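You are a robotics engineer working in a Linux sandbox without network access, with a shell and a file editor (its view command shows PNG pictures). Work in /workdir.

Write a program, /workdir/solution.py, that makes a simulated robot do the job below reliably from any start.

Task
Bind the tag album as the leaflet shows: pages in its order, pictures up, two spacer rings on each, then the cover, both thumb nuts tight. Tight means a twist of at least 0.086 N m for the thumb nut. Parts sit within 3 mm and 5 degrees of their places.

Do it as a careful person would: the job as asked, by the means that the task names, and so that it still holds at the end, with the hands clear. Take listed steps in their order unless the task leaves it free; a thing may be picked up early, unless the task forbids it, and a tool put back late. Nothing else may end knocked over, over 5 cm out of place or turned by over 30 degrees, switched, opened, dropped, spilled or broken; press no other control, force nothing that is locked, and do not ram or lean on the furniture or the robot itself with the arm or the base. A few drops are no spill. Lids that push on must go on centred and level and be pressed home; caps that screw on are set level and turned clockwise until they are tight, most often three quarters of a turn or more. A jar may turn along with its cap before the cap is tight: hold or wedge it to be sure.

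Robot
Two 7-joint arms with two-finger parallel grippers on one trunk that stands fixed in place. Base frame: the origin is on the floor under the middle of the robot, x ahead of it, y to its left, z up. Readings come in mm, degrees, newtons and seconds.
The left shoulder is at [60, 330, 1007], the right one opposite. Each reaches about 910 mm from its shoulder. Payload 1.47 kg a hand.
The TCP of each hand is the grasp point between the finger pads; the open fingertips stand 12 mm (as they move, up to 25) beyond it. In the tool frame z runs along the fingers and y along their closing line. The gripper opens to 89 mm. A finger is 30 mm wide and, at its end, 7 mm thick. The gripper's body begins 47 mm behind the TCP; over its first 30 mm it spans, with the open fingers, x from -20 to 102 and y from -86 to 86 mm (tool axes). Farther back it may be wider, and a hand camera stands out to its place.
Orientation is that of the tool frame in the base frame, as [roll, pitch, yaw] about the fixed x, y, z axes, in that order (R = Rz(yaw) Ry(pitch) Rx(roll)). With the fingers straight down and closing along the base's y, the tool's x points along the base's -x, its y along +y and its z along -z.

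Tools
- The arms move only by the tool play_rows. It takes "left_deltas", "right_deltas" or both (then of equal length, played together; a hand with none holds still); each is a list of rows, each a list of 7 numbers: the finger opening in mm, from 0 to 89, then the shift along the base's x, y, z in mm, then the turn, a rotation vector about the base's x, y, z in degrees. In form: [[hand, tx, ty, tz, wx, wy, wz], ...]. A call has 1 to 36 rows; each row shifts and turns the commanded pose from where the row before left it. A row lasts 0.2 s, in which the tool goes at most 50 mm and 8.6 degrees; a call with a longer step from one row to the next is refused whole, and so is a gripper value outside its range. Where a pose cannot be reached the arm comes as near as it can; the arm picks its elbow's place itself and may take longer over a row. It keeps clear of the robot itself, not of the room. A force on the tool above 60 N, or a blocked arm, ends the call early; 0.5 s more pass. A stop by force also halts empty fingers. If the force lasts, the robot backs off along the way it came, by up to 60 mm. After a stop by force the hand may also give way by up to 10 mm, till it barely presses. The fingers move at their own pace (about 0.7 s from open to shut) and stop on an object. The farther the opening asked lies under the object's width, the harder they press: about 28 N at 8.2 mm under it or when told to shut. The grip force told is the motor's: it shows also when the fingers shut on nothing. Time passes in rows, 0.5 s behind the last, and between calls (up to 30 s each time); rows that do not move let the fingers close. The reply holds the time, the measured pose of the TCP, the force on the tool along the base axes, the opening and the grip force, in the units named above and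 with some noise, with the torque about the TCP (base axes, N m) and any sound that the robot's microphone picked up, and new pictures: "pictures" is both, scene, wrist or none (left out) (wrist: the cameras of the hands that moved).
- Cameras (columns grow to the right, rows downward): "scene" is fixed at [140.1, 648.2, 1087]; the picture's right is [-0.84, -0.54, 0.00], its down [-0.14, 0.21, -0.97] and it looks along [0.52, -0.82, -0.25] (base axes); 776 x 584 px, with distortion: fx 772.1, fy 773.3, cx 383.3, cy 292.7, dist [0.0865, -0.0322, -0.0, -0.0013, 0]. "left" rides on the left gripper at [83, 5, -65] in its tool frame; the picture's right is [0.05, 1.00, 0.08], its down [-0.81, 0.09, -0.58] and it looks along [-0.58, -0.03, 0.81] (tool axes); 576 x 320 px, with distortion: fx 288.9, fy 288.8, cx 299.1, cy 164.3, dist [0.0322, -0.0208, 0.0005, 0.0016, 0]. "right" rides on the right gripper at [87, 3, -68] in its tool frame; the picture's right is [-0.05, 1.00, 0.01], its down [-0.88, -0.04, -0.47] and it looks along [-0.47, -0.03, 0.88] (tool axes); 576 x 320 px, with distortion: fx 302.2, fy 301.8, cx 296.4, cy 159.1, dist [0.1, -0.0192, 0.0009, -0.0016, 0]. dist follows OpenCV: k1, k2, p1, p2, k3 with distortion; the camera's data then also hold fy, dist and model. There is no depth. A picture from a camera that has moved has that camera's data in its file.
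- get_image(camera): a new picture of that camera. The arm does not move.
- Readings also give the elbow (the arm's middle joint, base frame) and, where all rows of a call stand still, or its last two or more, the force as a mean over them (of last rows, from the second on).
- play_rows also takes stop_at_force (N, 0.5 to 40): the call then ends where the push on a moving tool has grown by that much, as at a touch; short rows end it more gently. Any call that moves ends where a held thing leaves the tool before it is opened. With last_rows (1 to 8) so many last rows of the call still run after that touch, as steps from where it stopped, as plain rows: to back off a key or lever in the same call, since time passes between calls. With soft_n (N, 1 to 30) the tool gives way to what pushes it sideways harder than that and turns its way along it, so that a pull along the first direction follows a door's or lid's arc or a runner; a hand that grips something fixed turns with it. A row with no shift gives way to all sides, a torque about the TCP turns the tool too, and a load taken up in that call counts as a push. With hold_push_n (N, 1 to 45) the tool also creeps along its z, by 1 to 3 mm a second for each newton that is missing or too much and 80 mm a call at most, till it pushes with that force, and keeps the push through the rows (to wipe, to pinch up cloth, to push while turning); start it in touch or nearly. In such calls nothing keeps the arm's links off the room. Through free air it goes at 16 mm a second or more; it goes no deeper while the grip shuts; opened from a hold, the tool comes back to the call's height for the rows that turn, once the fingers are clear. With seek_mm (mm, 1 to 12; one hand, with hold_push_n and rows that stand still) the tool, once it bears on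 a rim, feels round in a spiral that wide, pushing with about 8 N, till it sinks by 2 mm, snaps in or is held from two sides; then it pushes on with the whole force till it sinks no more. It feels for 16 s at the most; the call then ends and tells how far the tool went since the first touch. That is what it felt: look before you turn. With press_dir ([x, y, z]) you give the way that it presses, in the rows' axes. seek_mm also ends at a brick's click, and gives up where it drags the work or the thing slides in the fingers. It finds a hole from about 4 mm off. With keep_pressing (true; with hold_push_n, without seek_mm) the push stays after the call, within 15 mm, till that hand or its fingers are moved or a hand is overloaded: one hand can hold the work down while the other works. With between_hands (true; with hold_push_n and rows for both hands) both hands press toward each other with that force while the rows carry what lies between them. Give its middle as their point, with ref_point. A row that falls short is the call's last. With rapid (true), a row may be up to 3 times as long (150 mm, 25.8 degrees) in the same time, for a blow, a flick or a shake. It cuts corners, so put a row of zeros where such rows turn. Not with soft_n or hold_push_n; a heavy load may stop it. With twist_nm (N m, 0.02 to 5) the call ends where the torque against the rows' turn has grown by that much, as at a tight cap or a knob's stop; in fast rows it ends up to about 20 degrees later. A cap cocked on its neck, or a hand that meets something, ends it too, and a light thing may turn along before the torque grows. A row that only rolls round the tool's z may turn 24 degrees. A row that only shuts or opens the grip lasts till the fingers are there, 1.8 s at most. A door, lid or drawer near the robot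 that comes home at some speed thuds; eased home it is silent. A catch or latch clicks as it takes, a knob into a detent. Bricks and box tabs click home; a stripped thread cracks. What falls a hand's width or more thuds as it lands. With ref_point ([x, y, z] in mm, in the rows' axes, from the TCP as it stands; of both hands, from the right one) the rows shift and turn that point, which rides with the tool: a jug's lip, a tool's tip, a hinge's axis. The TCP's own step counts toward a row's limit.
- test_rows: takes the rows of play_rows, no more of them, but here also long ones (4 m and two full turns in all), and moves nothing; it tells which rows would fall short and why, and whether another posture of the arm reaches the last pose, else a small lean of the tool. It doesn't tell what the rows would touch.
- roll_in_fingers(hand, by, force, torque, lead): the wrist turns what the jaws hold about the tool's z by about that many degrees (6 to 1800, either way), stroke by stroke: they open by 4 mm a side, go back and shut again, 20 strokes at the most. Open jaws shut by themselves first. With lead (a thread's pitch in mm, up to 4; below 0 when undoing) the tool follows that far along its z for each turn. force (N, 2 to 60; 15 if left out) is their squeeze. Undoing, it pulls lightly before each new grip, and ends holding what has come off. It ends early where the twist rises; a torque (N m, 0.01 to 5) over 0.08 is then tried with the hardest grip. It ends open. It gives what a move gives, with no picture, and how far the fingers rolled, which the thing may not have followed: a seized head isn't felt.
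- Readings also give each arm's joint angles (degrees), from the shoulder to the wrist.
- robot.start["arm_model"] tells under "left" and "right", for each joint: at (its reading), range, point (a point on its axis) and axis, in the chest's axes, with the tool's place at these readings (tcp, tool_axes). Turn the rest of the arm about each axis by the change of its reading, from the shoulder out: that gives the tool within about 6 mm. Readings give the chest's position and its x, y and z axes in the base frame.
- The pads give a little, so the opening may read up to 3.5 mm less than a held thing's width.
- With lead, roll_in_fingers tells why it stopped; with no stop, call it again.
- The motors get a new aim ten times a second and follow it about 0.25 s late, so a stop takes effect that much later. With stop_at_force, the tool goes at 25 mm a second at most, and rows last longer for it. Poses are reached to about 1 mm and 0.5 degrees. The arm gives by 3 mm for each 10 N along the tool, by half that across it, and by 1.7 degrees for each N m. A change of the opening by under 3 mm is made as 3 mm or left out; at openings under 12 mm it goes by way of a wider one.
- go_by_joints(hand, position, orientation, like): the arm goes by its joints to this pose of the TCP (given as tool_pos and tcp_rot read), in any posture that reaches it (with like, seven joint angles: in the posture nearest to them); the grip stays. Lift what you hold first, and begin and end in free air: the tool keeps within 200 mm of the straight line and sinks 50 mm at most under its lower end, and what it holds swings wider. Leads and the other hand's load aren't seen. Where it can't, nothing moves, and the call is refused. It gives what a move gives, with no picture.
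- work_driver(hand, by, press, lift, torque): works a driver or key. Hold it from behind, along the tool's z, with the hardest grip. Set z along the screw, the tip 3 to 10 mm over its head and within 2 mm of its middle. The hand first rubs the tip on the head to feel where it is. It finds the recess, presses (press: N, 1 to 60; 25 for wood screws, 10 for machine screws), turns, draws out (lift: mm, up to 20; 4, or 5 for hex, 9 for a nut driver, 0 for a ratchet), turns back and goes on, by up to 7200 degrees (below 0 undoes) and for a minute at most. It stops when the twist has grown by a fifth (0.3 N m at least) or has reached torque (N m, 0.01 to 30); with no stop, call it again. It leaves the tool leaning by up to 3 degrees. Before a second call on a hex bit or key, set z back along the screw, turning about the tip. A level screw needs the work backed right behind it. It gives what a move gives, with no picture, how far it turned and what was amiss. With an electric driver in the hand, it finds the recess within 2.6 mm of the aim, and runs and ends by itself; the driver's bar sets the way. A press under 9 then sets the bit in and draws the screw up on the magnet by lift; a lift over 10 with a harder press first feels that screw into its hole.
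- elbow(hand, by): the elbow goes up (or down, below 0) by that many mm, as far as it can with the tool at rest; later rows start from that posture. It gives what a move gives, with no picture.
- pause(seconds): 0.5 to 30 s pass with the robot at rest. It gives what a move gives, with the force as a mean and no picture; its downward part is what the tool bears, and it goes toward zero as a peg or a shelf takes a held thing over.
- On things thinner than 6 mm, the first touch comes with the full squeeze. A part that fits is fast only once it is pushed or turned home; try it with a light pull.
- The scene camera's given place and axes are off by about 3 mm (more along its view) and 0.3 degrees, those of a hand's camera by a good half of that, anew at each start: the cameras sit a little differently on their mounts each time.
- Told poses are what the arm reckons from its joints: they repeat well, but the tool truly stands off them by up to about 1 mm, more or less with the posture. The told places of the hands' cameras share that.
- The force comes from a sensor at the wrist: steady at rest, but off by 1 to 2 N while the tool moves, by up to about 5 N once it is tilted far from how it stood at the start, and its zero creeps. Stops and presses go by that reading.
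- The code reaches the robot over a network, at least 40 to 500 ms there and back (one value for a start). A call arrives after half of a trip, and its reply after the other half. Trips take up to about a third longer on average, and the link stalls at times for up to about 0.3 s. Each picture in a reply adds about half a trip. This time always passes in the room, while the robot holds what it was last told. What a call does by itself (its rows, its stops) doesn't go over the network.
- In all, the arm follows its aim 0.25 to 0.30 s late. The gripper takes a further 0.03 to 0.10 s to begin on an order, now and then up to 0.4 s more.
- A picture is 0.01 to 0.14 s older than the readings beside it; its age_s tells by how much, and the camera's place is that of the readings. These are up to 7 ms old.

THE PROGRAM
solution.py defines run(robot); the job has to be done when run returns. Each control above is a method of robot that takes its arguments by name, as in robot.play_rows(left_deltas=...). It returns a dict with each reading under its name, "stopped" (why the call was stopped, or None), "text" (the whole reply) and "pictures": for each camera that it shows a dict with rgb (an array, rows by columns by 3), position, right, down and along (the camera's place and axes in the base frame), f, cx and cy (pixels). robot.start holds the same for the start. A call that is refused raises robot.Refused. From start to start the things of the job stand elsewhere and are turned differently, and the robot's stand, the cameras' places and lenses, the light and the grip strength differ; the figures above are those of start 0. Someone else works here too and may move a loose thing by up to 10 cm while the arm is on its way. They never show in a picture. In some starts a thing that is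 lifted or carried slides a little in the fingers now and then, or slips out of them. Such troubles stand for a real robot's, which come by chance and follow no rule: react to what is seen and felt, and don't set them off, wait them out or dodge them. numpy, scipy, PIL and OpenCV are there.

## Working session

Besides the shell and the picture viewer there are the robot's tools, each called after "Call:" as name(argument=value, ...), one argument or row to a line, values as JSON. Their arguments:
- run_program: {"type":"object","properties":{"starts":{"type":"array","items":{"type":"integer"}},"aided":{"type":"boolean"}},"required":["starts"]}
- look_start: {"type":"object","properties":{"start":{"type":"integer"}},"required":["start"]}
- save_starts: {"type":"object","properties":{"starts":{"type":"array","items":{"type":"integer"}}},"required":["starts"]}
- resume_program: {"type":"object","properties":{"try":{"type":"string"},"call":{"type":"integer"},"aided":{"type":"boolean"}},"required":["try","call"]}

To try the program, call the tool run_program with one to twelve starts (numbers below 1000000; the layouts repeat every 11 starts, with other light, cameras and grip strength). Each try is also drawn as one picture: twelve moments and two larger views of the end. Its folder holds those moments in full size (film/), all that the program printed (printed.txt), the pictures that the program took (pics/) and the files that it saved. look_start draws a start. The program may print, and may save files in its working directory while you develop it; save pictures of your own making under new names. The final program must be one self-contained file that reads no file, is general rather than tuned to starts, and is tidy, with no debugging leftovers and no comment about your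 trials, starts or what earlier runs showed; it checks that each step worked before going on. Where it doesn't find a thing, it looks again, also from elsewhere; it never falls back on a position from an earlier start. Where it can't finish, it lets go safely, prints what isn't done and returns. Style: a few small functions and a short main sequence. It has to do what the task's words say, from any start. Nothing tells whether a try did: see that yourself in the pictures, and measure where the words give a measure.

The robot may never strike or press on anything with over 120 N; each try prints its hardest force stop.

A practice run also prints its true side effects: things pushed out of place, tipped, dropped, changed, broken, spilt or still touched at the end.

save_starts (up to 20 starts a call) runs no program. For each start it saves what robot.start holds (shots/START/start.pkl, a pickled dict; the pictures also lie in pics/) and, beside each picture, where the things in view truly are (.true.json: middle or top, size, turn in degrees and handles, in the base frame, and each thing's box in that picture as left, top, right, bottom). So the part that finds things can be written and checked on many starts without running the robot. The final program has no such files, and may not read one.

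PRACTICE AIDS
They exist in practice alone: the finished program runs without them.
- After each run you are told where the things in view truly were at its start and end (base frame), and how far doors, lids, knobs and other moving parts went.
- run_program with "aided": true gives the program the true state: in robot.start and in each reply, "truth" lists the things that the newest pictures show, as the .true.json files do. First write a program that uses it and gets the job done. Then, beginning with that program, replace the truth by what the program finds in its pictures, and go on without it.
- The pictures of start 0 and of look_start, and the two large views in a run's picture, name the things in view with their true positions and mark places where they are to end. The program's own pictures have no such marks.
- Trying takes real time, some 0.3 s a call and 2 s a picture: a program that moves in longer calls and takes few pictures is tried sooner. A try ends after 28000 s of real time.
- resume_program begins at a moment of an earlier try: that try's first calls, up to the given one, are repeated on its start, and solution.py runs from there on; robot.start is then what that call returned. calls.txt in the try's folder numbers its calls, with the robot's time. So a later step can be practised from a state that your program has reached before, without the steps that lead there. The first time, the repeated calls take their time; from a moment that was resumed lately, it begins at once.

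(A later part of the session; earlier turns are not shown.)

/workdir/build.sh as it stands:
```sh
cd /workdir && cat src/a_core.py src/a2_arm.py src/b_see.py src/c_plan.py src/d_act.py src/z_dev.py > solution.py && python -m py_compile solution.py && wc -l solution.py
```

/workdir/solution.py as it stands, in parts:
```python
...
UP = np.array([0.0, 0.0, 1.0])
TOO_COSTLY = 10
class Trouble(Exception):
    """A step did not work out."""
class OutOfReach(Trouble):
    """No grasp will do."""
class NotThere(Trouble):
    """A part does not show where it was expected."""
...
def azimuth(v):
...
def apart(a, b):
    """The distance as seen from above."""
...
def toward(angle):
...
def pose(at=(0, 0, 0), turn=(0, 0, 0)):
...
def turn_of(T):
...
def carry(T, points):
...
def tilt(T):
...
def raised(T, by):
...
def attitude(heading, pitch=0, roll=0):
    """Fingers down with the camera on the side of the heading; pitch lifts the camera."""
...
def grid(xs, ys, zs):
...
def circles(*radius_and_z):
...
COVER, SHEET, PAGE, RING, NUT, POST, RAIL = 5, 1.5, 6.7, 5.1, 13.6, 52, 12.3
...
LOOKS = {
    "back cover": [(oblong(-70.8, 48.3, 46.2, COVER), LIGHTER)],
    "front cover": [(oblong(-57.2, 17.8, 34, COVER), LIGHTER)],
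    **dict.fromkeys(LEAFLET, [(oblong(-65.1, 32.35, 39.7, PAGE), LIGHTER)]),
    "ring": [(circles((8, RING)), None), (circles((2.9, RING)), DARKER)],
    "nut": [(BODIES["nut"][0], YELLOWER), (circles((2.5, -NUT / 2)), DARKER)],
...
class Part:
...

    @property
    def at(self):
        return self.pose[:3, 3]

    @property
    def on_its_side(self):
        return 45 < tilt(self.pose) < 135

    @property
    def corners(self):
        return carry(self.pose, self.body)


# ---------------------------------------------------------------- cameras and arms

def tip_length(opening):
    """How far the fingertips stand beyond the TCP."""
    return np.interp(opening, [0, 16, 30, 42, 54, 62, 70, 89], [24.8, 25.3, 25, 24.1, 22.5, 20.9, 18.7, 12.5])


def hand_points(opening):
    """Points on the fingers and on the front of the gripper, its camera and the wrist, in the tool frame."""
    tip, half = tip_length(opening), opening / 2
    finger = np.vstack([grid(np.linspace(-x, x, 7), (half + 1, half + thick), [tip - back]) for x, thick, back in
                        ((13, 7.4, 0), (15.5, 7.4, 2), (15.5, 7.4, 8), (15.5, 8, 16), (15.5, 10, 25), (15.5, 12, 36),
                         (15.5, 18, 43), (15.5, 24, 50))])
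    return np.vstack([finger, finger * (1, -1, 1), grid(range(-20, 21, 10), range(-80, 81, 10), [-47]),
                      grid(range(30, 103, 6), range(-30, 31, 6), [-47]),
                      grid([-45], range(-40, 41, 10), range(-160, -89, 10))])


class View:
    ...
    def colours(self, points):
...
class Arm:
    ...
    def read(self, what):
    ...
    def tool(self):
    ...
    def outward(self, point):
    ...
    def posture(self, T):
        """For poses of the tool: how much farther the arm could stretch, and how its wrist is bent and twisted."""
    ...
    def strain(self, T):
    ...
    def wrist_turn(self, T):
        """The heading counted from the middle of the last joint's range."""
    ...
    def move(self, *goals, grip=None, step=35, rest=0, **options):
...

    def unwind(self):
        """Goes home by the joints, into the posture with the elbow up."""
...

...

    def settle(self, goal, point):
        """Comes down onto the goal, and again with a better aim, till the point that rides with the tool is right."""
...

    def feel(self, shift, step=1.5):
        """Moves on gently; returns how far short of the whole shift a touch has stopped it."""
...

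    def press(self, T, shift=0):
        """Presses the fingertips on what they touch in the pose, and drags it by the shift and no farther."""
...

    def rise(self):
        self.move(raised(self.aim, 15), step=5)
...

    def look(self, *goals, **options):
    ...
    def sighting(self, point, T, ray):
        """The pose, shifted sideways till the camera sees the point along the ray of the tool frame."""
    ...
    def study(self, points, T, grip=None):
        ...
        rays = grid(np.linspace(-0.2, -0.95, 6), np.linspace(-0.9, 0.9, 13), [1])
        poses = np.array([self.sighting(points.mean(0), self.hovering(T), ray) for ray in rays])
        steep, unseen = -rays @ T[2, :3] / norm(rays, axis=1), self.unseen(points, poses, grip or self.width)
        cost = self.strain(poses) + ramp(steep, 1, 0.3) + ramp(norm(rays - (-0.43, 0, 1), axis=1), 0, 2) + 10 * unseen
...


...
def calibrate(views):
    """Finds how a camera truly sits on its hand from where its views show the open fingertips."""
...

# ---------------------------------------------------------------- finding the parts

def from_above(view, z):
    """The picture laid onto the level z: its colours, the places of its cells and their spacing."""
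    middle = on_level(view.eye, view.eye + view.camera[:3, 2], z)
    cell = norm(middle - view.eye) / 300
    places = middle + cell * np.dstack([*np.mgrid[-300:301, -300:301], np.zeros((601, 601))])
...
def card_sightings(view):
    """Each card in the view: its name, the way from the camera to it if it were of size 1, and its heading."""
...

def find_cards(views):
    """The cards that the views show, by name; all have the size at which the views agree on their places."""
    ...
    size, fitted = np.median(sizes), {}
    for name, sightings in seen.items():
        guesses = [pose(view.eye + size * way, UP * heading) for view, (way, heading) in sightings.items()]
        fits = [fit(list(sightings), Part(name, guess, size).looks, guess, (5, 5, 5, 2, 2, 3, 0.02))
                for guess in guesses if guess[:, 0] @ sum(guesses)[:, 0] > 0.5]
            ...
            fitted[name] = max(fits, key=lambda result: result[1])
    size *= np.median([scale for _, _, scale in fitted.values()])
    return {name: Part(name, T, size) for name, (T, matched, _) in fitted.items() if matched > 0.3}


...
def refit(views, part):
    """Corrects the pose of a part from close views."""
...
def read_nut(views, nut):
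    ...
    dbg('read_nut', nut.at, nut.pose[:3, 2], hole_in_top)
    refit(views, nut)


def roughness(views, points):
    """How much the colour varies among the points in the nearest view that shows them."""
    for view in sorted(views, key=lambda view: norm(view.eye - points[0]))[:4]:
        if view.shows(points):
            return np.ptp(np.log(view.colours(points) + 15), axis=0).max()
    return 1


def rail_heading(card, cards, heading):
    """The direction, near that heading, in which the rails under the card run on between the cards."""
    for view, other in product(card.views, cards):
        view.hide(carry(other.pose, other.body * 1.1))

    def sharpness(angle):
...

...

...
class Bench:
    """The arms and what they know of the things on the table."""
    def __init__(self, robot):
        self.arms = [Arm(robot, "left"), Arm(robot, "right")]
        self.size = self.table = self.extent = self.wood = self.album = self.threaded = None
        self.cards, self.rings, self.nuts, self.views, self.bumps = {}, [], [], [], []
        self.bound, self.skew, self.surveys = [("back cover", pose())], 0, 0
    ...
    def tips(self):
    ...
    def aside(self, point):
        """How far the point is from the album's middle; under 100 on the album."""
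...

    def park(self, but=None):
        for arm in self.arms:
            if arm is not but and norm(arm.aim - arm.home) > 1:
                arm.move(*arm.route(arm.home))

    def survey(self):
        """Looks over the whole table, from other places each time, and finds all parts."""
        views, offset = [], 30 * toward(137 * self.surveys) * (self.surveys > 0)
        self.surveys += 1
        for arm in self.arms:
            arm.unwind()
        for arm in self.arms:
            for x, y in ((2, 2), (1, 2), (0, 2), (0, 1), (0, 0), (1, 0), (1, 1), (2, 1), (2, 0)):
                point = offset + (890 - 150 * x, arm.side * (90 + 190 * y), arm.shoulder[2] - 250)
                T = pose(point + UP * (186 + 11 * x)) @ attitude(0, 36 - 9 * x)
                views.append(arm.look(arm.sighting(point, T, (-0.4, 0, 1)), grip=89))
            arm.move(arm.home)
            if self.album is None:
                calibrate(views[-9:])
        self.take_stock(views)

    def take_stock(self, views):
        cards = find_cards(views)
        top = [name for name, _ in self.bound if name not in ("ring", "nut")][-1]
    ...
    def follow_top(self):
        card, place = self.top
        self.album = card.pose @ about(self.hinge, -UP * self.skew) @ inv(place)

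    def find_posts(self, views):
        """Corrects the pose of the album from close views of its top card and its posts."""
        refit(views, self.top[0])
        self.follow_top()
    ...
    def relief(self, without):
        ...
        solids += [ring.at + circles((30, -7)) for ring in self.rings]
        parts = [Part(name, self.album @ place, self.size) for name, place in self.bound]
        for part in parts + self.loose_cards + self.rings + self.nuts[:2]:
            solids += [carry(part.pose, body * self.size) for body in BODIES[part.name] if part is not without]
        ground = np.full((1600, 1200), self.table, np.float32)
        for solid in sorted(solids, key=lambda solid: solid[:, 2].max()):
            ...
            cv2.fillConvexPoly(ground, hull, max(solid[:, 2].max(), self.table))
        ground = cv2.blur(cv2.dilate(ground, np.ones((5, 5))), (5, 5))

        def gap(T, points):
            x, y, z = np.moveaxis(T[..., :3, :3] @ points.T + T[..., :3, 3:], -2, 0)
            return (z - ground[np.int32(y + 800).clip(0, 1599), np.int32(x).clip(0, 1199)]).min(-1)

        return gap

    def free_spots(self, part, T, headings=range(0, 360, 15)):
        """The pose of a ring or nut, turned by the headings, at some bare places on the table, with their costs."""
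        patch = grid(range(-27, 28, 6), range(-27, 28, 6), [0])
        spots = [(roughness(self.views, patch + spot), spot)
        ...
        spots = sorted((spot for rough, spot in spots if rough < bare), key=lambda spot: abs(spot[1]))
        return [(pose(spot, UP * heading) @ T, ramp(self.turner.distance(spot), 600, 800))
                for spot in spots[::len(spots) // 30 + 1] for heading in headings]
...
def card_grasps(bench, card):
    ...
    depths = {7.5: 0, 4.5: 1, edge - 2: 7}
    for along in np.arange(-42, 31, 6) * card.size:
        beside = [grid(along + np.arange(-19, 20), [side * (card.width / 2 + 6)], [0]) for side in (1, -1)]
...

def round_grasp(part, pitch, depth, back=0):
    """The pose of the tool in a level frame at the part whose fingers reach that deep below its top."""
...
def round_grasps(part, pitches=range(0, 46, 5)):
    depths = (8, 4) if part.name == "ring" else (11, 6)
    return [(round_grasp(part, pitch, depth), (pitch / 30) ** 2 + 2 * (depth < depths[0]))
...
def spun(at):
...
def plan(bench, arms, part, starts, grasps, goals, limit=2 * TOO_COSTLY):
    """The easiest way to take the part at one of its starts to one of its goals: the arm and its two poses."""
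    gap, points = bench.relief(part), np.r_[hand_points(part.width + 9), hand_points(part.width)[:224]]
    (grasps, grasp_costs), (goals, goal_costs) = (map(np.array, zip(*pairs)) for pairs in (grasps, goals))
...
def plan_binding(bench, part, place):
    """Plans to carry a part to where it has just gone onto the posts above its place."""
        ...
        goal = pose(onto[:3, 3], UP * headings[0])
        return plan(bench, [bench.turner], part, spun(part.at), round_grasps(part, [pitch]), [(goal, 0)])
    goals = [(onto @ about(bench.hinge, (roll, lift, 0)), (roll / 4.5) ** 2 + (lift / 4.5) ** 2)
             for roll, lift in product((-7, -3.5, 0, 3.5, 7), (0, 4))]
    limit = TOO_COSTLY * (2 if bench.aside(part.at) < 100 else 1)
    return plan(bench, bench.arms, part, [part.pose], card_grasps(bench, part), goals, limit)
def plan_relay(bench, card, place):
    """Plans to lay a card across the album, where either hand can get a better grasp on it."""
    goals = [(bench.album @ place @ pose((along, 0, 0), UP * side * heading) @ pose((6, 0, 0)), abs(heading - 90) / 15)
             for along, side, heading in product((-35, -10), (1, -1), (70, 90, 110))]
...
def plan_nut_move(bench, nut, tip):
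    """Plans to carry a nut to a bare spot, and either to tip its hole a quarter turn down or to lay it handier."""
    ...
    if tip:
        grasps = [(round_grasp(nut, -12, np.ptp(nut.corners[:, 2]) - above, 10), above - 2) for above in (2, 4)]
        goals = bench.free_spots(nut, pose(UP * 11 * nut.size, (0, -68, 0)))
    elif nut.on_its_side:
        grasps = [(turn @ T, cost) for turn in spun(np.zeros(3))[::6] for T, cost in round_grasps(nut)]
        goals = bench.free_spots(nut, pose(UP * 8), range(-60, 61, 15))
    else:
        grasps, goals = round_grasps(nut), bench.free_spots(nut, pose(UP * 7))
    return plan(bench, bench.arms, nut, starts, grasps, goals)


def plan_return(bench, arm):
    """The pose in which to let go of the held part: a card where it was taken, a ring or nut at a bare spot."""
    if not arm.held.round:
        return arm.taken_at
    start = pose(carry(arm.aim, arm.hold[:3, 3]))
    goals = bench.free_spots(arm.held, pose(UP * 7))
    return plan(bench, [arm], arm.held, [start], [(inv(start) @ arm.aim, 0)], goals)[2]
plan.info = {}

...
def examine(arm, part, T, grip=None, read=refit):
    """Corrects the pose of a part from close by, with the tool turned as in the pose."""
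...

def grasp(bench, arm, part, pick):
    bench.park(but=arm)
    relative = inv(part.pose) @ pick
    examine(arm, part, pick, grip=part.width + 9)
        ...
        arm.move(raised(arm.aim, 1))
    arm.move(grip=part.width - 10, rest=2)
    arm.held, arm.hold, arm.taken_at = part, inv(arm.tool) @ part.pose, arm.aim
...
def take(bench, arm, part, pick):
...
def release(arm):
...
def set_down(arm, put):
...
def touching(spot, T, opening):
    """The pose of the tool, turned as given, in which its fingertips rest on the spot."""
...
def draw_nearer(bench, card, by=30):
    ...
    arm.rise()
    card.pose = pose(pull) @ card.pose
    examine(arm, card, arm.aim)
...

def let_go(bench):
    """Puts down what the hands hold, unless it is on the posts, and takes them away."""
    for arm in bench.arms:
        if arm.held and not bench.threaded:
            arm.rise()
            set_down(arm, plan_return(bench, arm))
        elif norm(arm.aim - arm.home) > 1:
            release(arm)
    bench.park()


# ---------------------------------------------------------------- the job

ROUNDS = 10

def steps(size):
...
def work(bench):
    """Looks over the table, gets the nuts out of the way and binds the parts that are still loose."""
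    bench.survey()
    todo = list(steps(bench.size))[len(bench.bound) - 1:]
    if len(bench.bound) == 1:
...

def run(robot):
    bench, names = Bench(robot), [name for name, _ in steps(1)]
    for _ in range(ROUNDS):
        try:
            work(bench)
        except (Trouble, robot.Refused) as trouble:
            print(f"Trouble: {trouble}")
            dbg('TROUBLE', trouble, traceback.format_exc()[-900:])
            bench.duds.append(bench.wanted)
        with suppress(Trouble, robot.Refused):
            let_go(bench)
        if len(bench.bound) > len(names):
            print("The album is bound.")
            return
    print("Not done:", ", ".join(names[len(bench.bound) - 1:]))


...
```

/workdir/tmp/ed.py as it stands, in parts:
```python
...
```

View /workdir/tmp/m.png

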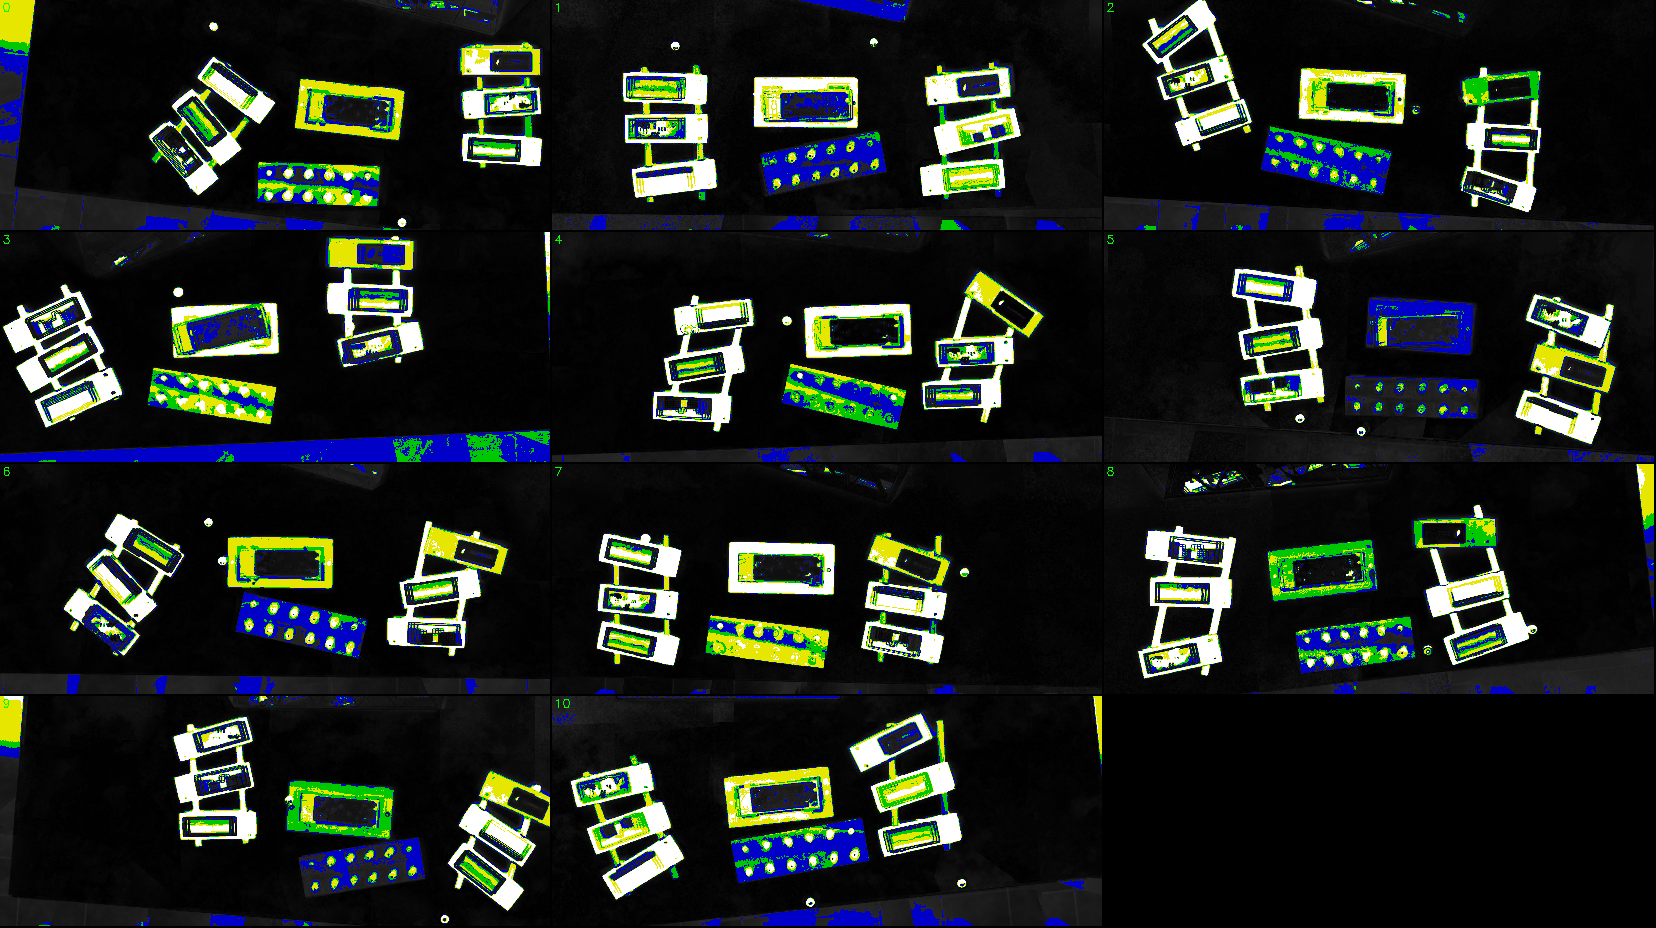

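```bash
cd /workdir/tmp && cp ../solution.py sol_020.py && python - <<'EOF'
from ed import sub
sub('a_core','''                         (15.5, 18, 43), (15.5, 24, 50))])
    return np.vstack([finger, finger * (1, -1, 1), grid(range(-20, 21, 10), range(-80, 81, 10), [-47]),
''','''                         (15.5, 18, 43), (15.5, 24, 50), (15.5, 24, 60))])
    return np.vstack([finger, finger * (1, -1, 1), grid(range(-20, 21, 10), range(-80, 81, 10), [-47]),
                      grid([-20], range(-80, 81, 10), (-57, -67, -77)),
''')
sub('a2_arm',('    def unwind','    def settle'),'''    @property
    def wound_up(self):
        return abs(self.read("joint angles")[2]) > 55

    def go_home(self):
        """Goes out of the way, in the end by the joints, into the posture with the elbow up."""
        if self.clear_level:
            with suppress(Trouble):
                self.move(*self.route(self.home))
        at, turn = self.home[:3, 3], Rotation.from_matrix(self.home[:3, :3]).as_euler("xyz", degrees=True)
        like = np.array([-self.side * self.outward(at), 15, 0, 105, 0, 60, self.side * self.wrist_turn(self.home)])
        self.reply = self.robot.go_by_joints(hand=self.name, position=at.tolist(), orientation=turn.tolist(),
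                                             like=like.tolist())
        self.aim = self.home

    def hovering(self, T):
        """The pose, raised till the hand and what it holds are clear above all things, and drawn into reach."""
        points = hand_points(self.grip)
        if self.held:
            points = np.r_[points, carry(self.hold, self.held.body)]
        T = raised(T, max(self.clear_level - carry(T, points)[:, 2].min(), 0))
        return pose(toward(self.outward(T[:3, 3])) * min(self.posture(T)[0] - 10, 0)) @ T

    def route(self, goal):
        """Poses that lead up, across and down to the goal."""
        if norm((goal - self.aim)[:2, 3]) < 8 and norm(turn_of(goal @ inv(self.aim))) < 6:
            return [goal]
        start, end = self.hovering(self.aim), self.hovering(goal)
        return [start, *map(self.hovering, self.way(start, end, 35)[2:-1:3]), end, goal]

''',
('    def press','    def rise'),'''    def press(self, T):
        """Keeps the fingertips pressed on what they touch in the pose, without pushing it aside."""
        self.move(*self.route(raised(T, 10)))
        self.move(raised(T, 4), step=2, rest=3)
        spot, push = self.tool[:3, 3], dict(hold_push_n=6, press_dir=[0, 0, -1], keep_pressing=True)
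        self.move(rest=6, **push)
        if abs(self.tool - T)[2, 3] > 8:
            raise Trouble(f"there is nothing under the {self.name} hand")
        for _ in range(2):
            self.move(pose((spot - self.tool[:3, 3]) * (1, 1, 0)) @ self.aim, step=3, rest=3, **push)

''',
'''        poses = np.array([self.sighting(points.mean(0), self.hovering(T), ray) for ray in rays])
''','''        above = self.hovering(T)
        poses = np.array([self.sighting(points.mean(0), above, ray) for ray in rays])
''')
sub('b_see',('def find_cards','    for name, sightings in seen.items():\n        guesses'),'''def find_cards(views, size):
    """The cards that the views show, by name; their size, unless known, is that at which the views agree."""
    seen, fitted = {name: {} for name in LOOKS}, {}
    for view in views:
        for name, way, heading in card_sightings(view):
            seen[name][view] = way, heading
    sizes = [norm(a.eye - b.eye) / norm(sightings[a][0] - sightings[b][0]) for sightings in seen.values()
             for a, b in product(sightings, repeat=2) if norm(a.eye - b.eye) > 50]
    if not (size or sizes):
        raise Trouble("no cards are in sight")
    size, give = size or np.median(sizes), (5, 5, 5, 2, 2, 3, 0 if size else 0.02)
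''','guess, (5, 5, 5, 2, 2, 3, 0.02))','guess, give)',
'[scale for _, _, scale in fitted.values()])','[scale for _, _, scale in fitted.values()] or 1)',
('''    refit(views, nut)

''','def rail_heading'),'''    refit(views, nut)
    gloss = [np.ptp(np.log(view.colours(nut.at + circles((1.5, 6), (3, 6))) + 15), axis=0).max() for view in views]
    if np.nanprod(gloss) < 0.1:
        raise NotThere("what was taken for a nut is not of metal")


def cluttered(views, z):
    """For each cell of the table's map, whether no view shows the bare table through it at the level z."""
    bare = np.zeros(MAP.shape[:2], bool)
    for view in views:
        shade = np.log((view.colours(MAP + UP * z) + 4) / (view.white + 4))
        bare |= (np.ptp(shade, axis=2) < 0.08) & (shade[..., 1] > -0.4)
    return ~bare


''',
'''# ---------------------------------------------------------------- finding the parts

''','''# ---------------------------------------------------------------- finding the parts

MAP = np.dstack(np.meshgrid(range(350, 1050, 2), range(-750, 750, 2), 0))


''')
sub('c_plan',('    def park','    def take_stock'),'''    def park(self, but=None):
        for arm in self.arms:
            if arm.aim is not arm.home and (arm is not but or arm.wound_up):
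                arm.go_home()

    def survey(self):
        """Looks over the whole table, from other places each time, and finds all parts."""
        views, offset = [], 30 * toward(137 * self.surveys) * (self.surveys > 0)
        self.surveys += 1
        for arm in self.arms:
            for y, way in ((470, 1), (280, -1), (90, 1)):
                for x in range(4)[::way]:
                    point = offset + (590 + 100 * x, arm.side * y, arm.shoulder[2] - 250)
                    T = pose(point + UP * (208 - 7 * x)) @ attitude(0, 18 + 6 * x)
                    views.append(arm.look(arm.sighting(point, T, (-0.4, 0, 1)), grip=89))
            arm.go_home()
            if self.album is None:
                calibrate([view for view in views if view.arm is arm])
        self.take_stock(views)

''',
'cards = find_cards(views)','cards = find_cards(views, self.size)',
'''        for arm in self.arms:
            arm.clear_level = self.table + 85
        self.views = views
        self.cards = {name: Part(name, card.pose, self.size, views) for name, card in cards.items()}
        self.follow_top()
''','''        self.cards, self.clutter = cards, cluttered(views, self.table + 10)
        self.follow_top()
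''',
'''@ inv(place)

    def find_posts''','''@ inv(place)
        for arm in self.arms:
            arm.clear_level = self.tips[:, 2].max() + 22

    def find_posts''',
'''self.extent = self.wood = self.album = self.threaded = None
        self.cards, self.rings, self.nuts, self.views, self.bumps = {}, [], [], [], []''','''self.extent = self.clutter = self.wood = self.album = self.threaded = None
        self.cards, self.rings, self.nuts, self.bumps = {}, [], [], []''',
'''        parts = [Part(name, self.album @ place, self.size) for name, place in self.bound]
''','''        solids += [np.vstack(without.corners[:, None] + circles((4, 0))) * (1, 1, 0)]
        parts = [Part(name, self.album @ place, self.size) for name, place in self.bound if name != "nut"]
''',
('        ground = np.full','        ground = cv2.blur'),'''        table, corner = min(self.table, without.corners[:, 2].min()), MAP[0, 0]
        clutter = self.clutter & cluttered(without.views, self.table + 10)
        ground = cv2.resize(np.float32(table + RAIL * ndimage.binary_opening(clutter)), None, fx=2, fy=2)
        for solid in sorted(solids, key=lambda solid: solid[:, 2].max()):
            cv2.fillConvexPoly(ground, cv2.convexHull(np.int32((solid - corner)[:, :2])), max(*solid[:, 2], table))
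''',
('            x, y, z = np.moveaxis(T[..., :3, :3] @ points.T','\n\n        return gap'),
'''            x, y, z = np.moveaxis(T[..., :3, :3] @ points.T + T[..., :3, 3:] - corner[:, None], -2, 0)
            return (z - ground.take(np.ravel_multi_index(np.int32([y, x]), ground.shape, "clip"))).min(-1)''',
('        patch = grid(range(-27','        return [(pose(spot'),'''        bare = MAP[::10, ::10][ndimage.distance_transform_edt(~self.clutter, 2)[::10, ::10] > 30] + UP * self.table
        spots = [spot for spot in sorted(bare, key=lambda spot: abs(spot[1]))
                 if cv2.pointPolygonTest(self.extent, tuple(spot[:2]), False) > 0 and apart(self.tips, spot).min() > 110
                 and all(apart(spot, nut.at) > 45 for nut in self.nuts[:2] if nut is not part)]
        if not spots:
            raise OutOfReach("there is no room on the table")
''',
('    for along in np.arange(-42','def round_grasp('),'''    for along, heading, pitch, roll, depth in product(range(-48, 43, 6), (0, 180), range(-20, 41, 5), (-7, 0, 7), depths):
        sink = depth - 13 * abs(np.sin(np.radians(pitch))) + card.width / 2 * abs(np.radians(roll))
        yield (pose((along, 0, edge)) @ attitude(heading, pitch, roll) @ pose(UP * (sink - tip)),
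               ((along + 4) / 30) ** 2 + (pitch / 35) ** 2 + abs(roll) / 7 + depths[depth])


''',
'''        return plan(bench, [bench.turner], part, spun(part.at), round_grasps(part, [pitch]), [(goal, 0)])''',
'''        return plan(bench, [bench.turner], part, spun(part.at), round_grasps(part, [pitch])[:1], [(goal, 0)], 7)''',
'depths = (8, 4) if part.name == "ring" else (11, 6)','depths = (8, 4) if part.name == "ring" else (NUT * part.size - 2.5, 6)',
'limit = TOO_COSTLY * (2 if bench.aside(part.at) < 100 else 1)','limit = TOO_COSTLY * (1 if abs(part.at[2] - bench.table - RAIL) < 4 else 2)',
'pose((along, 0, 0), UP * side * heading)','pose((along, 0, 6), UP * side * heading)',
'''        grasps = [(turn @ T, cost) for turn in spun(np.zeros(3))[::6] for T, cost in round_grasps(nut)]
        goals = bench.free_spots(nut, pose(UP * 8), range(-60, 61, 15))
    else:
        grasps, goals = round_grasps(nut), bench.free_spots(nut, pose(UP * 7))
''','''        grasps = [(turn @ T, cost) for turn in spun(np.zeros(3))[::6] for T, cost in grasps]
        goals = bench.free_spots(nut, pose(UP * 8), range(-60, 61, 30))
    else:
        goals = bench.free_spots(nut, pose(UP * 7), range(0, 360, 30))
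''',
'''    if tip:
        grasps = [(round''','''    grasps = [(pose((back, 0, 0)) @ T, cost + abs(back) / 3) for back in (-9, 0, 9) for T, cost in round_grasps(nut)]
    if tip:
        grasps = [(round''',
('def plan_return','plan.info = {}'),'''def plan_return(bench, arm):
    """The pose in which to let go of the held part: a ring at a bare spot, all else where it was taken."""
    ring = arm.held
    if ring.name != "ring":
        return arm.taken_at
    goals = bench.free_spots(ring, pose(UP * 7))
    return plan(bench, [arm], ring, [ring.pose], [(inv(ring.pose) @ arm.taken_at, 0)], goals, np.inf)[2]
''')
sub('d_act',('def grasp','    arm.move(grip=part.width - 10'),'''def reach(bench, arm, part, T, grip):
    """Looks at a part from close by and lowers the fingers beside it, to the pose as corrected by that look."""
    bench.park(but=arm)
    relative = inv(part.pose) @ T
    examine(arm, part, T, grip)
    above = raised(part.pose @ relative, 15)
    arm.settle(above, above[:3, 3])
    short = arm.feel(-15 * UP)
    if short > 2.5:
        bench.bumps.append(carry(arm.tool, hand_points(arm.grip)[[0, 13, 126, 139]]))
        raise Trouble(f"something is in the way beside the {part.name}")
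    if short:
        arm.move(raised(arm.aim, 1))


def grasp(bench, arm, part, pick):
    reach(bench, arm, part, pick, part.width + 9)
''',
('    bench.park(but=arm)\n    leans = [attitude(heading, pitch)','    card.pose = pose(pull)'),
'''    far = card.pose[:3, 1] * np.sign(card.pose[:3, 1] @ toward(heading))
    behind = card.at + far * (card.width / 2 + 9) + UP * 1.5
    hooks = [touching(behind, attitude(azimuth(far), pitch), 45) for pitch in range(0, 56, 5)]
    reach(bench, arm, card, min(hooks, key=lambda T: arm.strain(raised(T, 20))), 45)
    pull = -by * toward(rail_heading(card, bench.loose_cards, heading))
    dbg('DRAG', card.name[:2], pull[:2].round(), round(180 - tilt(arm.aim)))
    arm.move(pose(pull - 4 * far) @ arm.aim, step=3)
    arm.rise()
''',
('def let_go','\n\n# ----'),'''def let_go(bench):
    """Puts down what the hands hold, unless it is on the posts, and takes them away."""
    for arm in bench.arms:
        if arm.clear_level and arm.aim is not arm.home:
            with suppress(Trouble):
                arm.rise() if arm.held and not bench.threaded else release(arm)
    bench.park()
    for arm in bench.arms:
        if arm.held:
            set_down(arm, plan_return(bench, arm))
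            arm.go_home()
''',
'ROUNDS = 10','TRIES_A_STEP = 6',
'''    bench.survey()
    todo''','''    let_go(bench)
    bench.survey()
    todo''',
('def run',None),'''def run(robot):
    bench, names, setbacks = Bench(robot), [name for name, _ in steps(1)], []
    while len(bench.bound) <= len(names) and setbacks.count(len(bench.bound)) < TRIES_A_STEP:
        try:
            work(bench)
        except (Trouble, robot.Refused) as trouble:
            print(f"Trouble: {trouble}")
            dbg('TROUBLE', trouble, '\\n', traceback.format_exc()[-900:])
            setbacks.append(len(bench.bound))
            bench.duds.append(bench.wanted)
    with suppress(Trouble, robot.Refused):
        let_go(bench)
    left = names[len(bench.bound) - 1:]
    print("Not done: " + ", ".join(left) if left else "The album is bound.")
''')
sub('c_plan','hand_points(part.width)[:224]','hand_points(part.width)[:252]')
EOF
cd ..; sh build.sh; cat > tmp/t35.py <<'EOF'
import sys;sys.path.insert(0,'tmp')
from off import *
import warnings;warnings.simplefilter('ignore')
boot(globals())
for st in range(11,22):
    dbg=lambda *a:0;t=time.time()
    b,V,T=bench_of(globals(),st);out=[];dbg=lambda *a:out.append(f'{a[3][0]}{a[4]:.0f}'+(f'({a[7][0]:.0f},{a[7][2]:.0f})' if a[1] not in('ring','nut') else ''))
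    out.append(len(b.free_spots(b.nuts[0],pose(),[0])))
    for nut in b.nuts[:2]:
        out.append('| n');nut.pose[2,3]=max(nut.at[2],b.table+6.8*b.size)
        try: plan_binding(b,nut,list(steps(b.size))[-1][1])
        except OutOfReach:
            with suppress(OutOfReach): plan_nut_move(b,nut,False)
    b.nuts=[]
    for n,place in steps(b.size):
      if n in b.cards:
        c=b.cards[n];out.append('| '+n[:2])
        try: plan_binding(b,c,place)
        except OutOfReach:
            with suppress(OutOfReach): arm,pick,put=plan_relay(b,c,place);c.pose=raised(put@inv(pick)@c.pose,-6);plan_binding(b,c,place)
        c.pose=b.album@place
      elif n=='ring':
        with suppress(OutOfReach): plan_binding(b,b.rings[0],place)
        b.rings.pop(0)
      b.bound.append((n,place))
    print('L',st%11,round(time.time()-t),*out)
EOF
timeout 570 python tmp/t35.py
```

```text
1298 solution.py
L 0 9 26 | n l110 l4 | n l1 | bl r4(9,20) r0 r0 | or r1(2,21) r0 r0 | pu r8(-2,26) r0 r0 | ye r1(5,19) r0 r0 | re r0(-7,19) r0 r0 | fr r22(-5,20) r23(-44,19)
L 1 9 22 | n l42 l0 | n l616 r1 | bl l1(5,22) l0 l0 | or r8(-15,27) l0 l0 | pu l0(5,19) l0 l0 | ye l1(-6,19) l0 l0 | re r2(-12,22) l0 l0 | fr r3(-10,21)
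L 2 9 25 | n l286 r0 | n l24 r0 | bl l1(-5,20) l0 l0 | or r1(-25,20) l0 l0 | pu l14(-1,19) l6(31,18) l2(41,20) l0 l0 | ye l134(-31,20) l11(-37,25) l0 l0 | re r3(-19,20) l0 l0 | fr r2(-19,23)
L 3 10 27 | n l19 l0 | n l254 r0 | bl l2(36,19) l0 l0 | or l4(49,22) l0 l0 | pu r20(2,23) r2(4,22) l2(38,19) l0 l0 | ye r10(-34,19) r7(-32,19) r10(-56,19) l0 l0 | re l2(-2,22) l0 l0 | fr r213(-50,22) r207(-44,22)
L 4 8 20 | n l2 | n l2 | bl l3(5,22) r0 l0 | or r2(10,23) r0 l0 | pu r4(20,23) r0 l0 | ye l9(27,27) r0 l0 | re l3(7,20) r0 l0 | fr r0(-17,22)
L 5 9 16 | n l1 | n l5 | bl r7(-13,27) r0 r0 | or l97(20,19) l64(-36,19) r0 r0 | pu r8(10,25) r0 r0 | ye l15(6,19) l2(-18,22) r2(-48,19) r0 r0 | re l3(15,19) r0 r0 | fr r5(-16,22)
L 6 8 26 | n l47 l1 | n l24 r4 | bl l2(21,20) l0 l0 | or r8(-15,27) l0 l0 | pu l2(19,20) l0 l0 | ye l4(-9,18) l0 l0 | re r2(-34,23) l0 l0 | fr r2(-40,26)
L 7 8 12 | n l24 l4 | n l620 r0 | bl r2(-17,20) l0 l0 | or l5(-24,23) l0 l0 | pu l0(-3,18) l0 l0 | ye l1(-0,22) l0 l0 | re l3(-14,21) l0 l0 | fr r2(-3,23)
L 8 9 21 | n l0 | n l271 r1 | bl l1(1,20) l0 l0 | or l7(-4,25) l0 l0 | pu l7(-10,25) l0 l0 | ye r4(-19,20) l0 l0 | re l2(-9,18) l0 l0 | fr r124(-1,20) r4(26,23) l1(24,23)
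L 9 9 26 | n l47 r0 | n l2 | bl r2(2,23) r0 r0 | or r10(15,27) r0 r0 | pu l10(15,19) l11(36,23) r0 r0 | ye r0(-6,17) r0 r0 | re l4(11,20) r0 r0 | fr r1(25,21)
L 10 8 20 | n l23 l1 | n l53 l1 | bl l0(3,18) l0 l0 | or r7(-7,20) l0 l0 | pu l2(19,17) l0 l0 | ye r6(-63,19) l0 l0 | re l0(-3,18) l0 l0 | fr l27(56,22) l28(56,22)
```

```bash
cd /workdir; cat > tmp/t42.py <<'EOF'
import sys;sys.path.insert(0,'tmp')
from off import *
import warnings;warnings.simplefilter('ignore')
boot(globals());dbg=lambda *a:0;ims=[]
for st,n in ((11,'purple'),(12,'orange'),(16,'blue'),(17,'orange'),(19,'orange'),(20,'orange'),(15,'yellow')):
    b,V,T=bench_of(globals(),st);c=b.cards[n+' page'];gap=b.relief(c)
    P=carry(c.pose,grid(range(-100,100),range(-70,70),[0]).reshape(200,140,3)).transpose(1,0,2)
    Ts=np.tile(np.eye(4),(140,200,1,1));Ts[...,:3,3]=P;Ts[...,2,3]=b.table
    v=min(c.views,key=lambda v:norm(v.pixels(c.at)-(288,100)));im=np.nan_to_num(v.colours(P))
    ims.append(np.vstack([im*200/np.percentile(im,90),np.dstack([-gap(Ts,np.zeros((1,3)))*12]*3)]))
show(ims,7)
EOF
python tmp/t42.py
```

```text
Traceback (most recent call last):
  File "/workdir/tmp/t42.py", line 9, in <module>
    v=min(c.views,key=lambda v:norm(v.pixels(c.at)-(288,100)));im=np.nan_to_num(v.colours(P))
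ValueError: min() iterable argument is empty
```

```bash
cd /workdir; sed -i "s/v=min(c.views,/v=min([v for v in V if 'survey' in v.tag],/" tmp/t42.py; python tmp/t42.py
```

```text
(no output)
```

View /workdir/tmp/m.png

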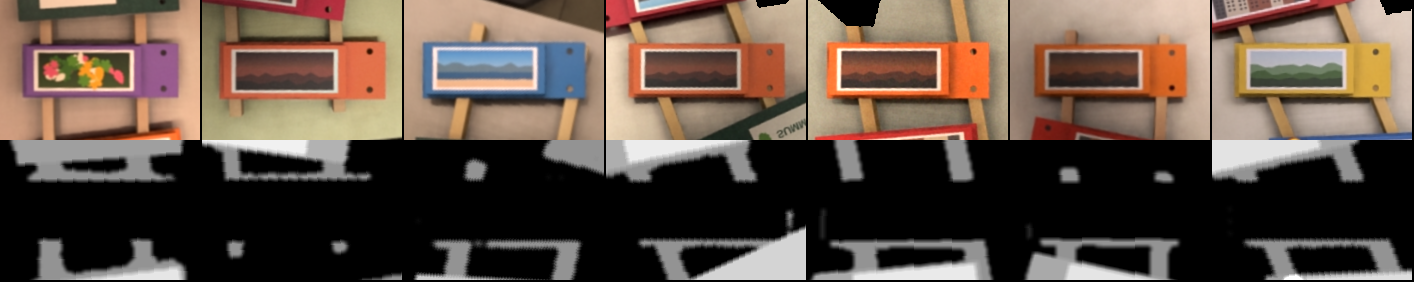

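```bash
cd /workdir/tmp && python - <<'EOF'
from ed import sub
sub('c_plan','ndimage.binary_opening(clutter)','clutter','cv2.dilate(ground, np.ones((5, 5)))','cv2.dilate(cv2.erode(ground, np.ones((5, 5))), np.ones((9, 9)))',
'tip + circles((3.5, 0))','tip + circles((4.5, 0))','without.corners[:, None] + circles((4, 0))','without.corners[:, None] + circles((5, 0))')
EOF
cd ..; timeout 570 python tmp/t35.py | sed 's/ [lr]0 [lr]0//g'
```

```text
L 0 8 26 | n l110 l4 | n l1 | bl r4(9,20) | or r0(-6,16) | pu r1(5,19) | ye r1(5,19) | re r0(-7,19) | fr r15(12,22)
L 1 8 22 | n l42 l0 | n l616 r1 | bl l0(5,19) | or l1(10,20) | pu l0(5,19) | ye l0(5,19) | re r1(-12,19) | fr r3(-10,21)
L 2 8 25 | n l286 r0 | n l24 r0 | bl l1(1,20) | or r1(-25,20) | pu l10(5,18) | ye l134(-31,20) l11(-37,25) | re r3(-19,20) | fr r2(-24,20)
L 3 9 27 | n l19 l0 | n l254 r0 | bl l0(3,18) | or l0(-3,18) | pu r10(-34,19) | ye r10(-34,19) r7(-32,19) r10(-56,19) | re l2(-2,22) | fr r213(-50,22) r207(-44,22)
L 4 8 20 | n l2 | n l2 | bl l2(21,19) | or r0(-11,19) | pu r0(-11,19) | ye l2(21,19) | re l2(23,20) | fr r0(-17,22)
L 5 9 16 | n l1 | n l3 | bl r0(-6,19) | or l97(20,19) l64(-36,19) | pu r1(5,17) | ye l15(6,19) l2(-18,22) r2(-48,19) | re l3(15,19) | fr r0(-11,22)
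L 6 7 26 | n l47 l1 | n l24 l3 | bl l2(21,20) | or r1(-17,20) | pu l2(19,20) | ye l4(-9,18) | re r1(-21,20) | fr r2(-45,23)
L 7 8 12 | n l24 l3 | n l620 r0 | bl r2(-17,20) | or l2(-19,20) | pu l0(-3,18) | ye l0(-3,18) | re l2(-13,18) | fr r1(-15,23)
L 8 9 21 | n l0 | n l271 r1 | bl l1(17,20) | or l0(-5,17) | pu l0(-5,17) | ye r4(-25,20) | re l1(-7,17) | fr r124(-1,20) r4(26,23) l1(24,23)
L 9 8 26 | n l47 r0 | n l2 | bl r0(0,17) | or r2(13,20) | pu l8(27,19) | ye r0(-6,17) | re l3(21,19) | fr r0(12,20)
L 10 8 20 | n l23 l1 | n l53 l1 | bl l0(-3,18) | or r6(-15,19) | pu l1(6,16) | ye r4(-22,19) | re l0(-3,18) | fr l27(56,22) l28(56,22)
```

```bash
cd /workdir; sh build.sh; cat > tmp/rt.py <<'EOF'
import sys,re,glob,collections
for r in sorted(sum([glob.glob(f'/workdir/runs/{a}*') for a in sys.argv[1:]],[])):
    t=0;o=[]
    for l in open(r+'/out.txt'):
        m=re.match(r'  (\d+) ([lr]) (\S+) t (\S+) rt (\S+)',l)
        if m: t+=float(m[5])
        if l.startswith('BOUND') and 'ring' not in l: o.append(round(t))
    print(r[-11:],o)
EOF
python tmp/rt.py 020 014
```

```text
1298 solution.py
/014_start1 [0, 0, 0, 0, 0, 0, 0, 0]
/014_start2 [0, 0, 0]
/014_start5 [0]
/014_start6 [0, 0, 0, 0, 0, 0, 0, 0]
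/020_start0 [124, 248, 373, 485, 668, 853, 1529, 2087]
/020_start2 [157, 268, 479, 752, 897, 1028, 1947]
/020_start3 [131, 244, 400, 715, 847, 1217, 2135]
/020_start4 [159, 408, 579, 785, 981, 1405, 2180, 3027]
/020_start7 [199, 298, 464, 609, 817, 942, 1707]
/020_start8 [295, 351, 399, 452, 552, 610, 715]
```

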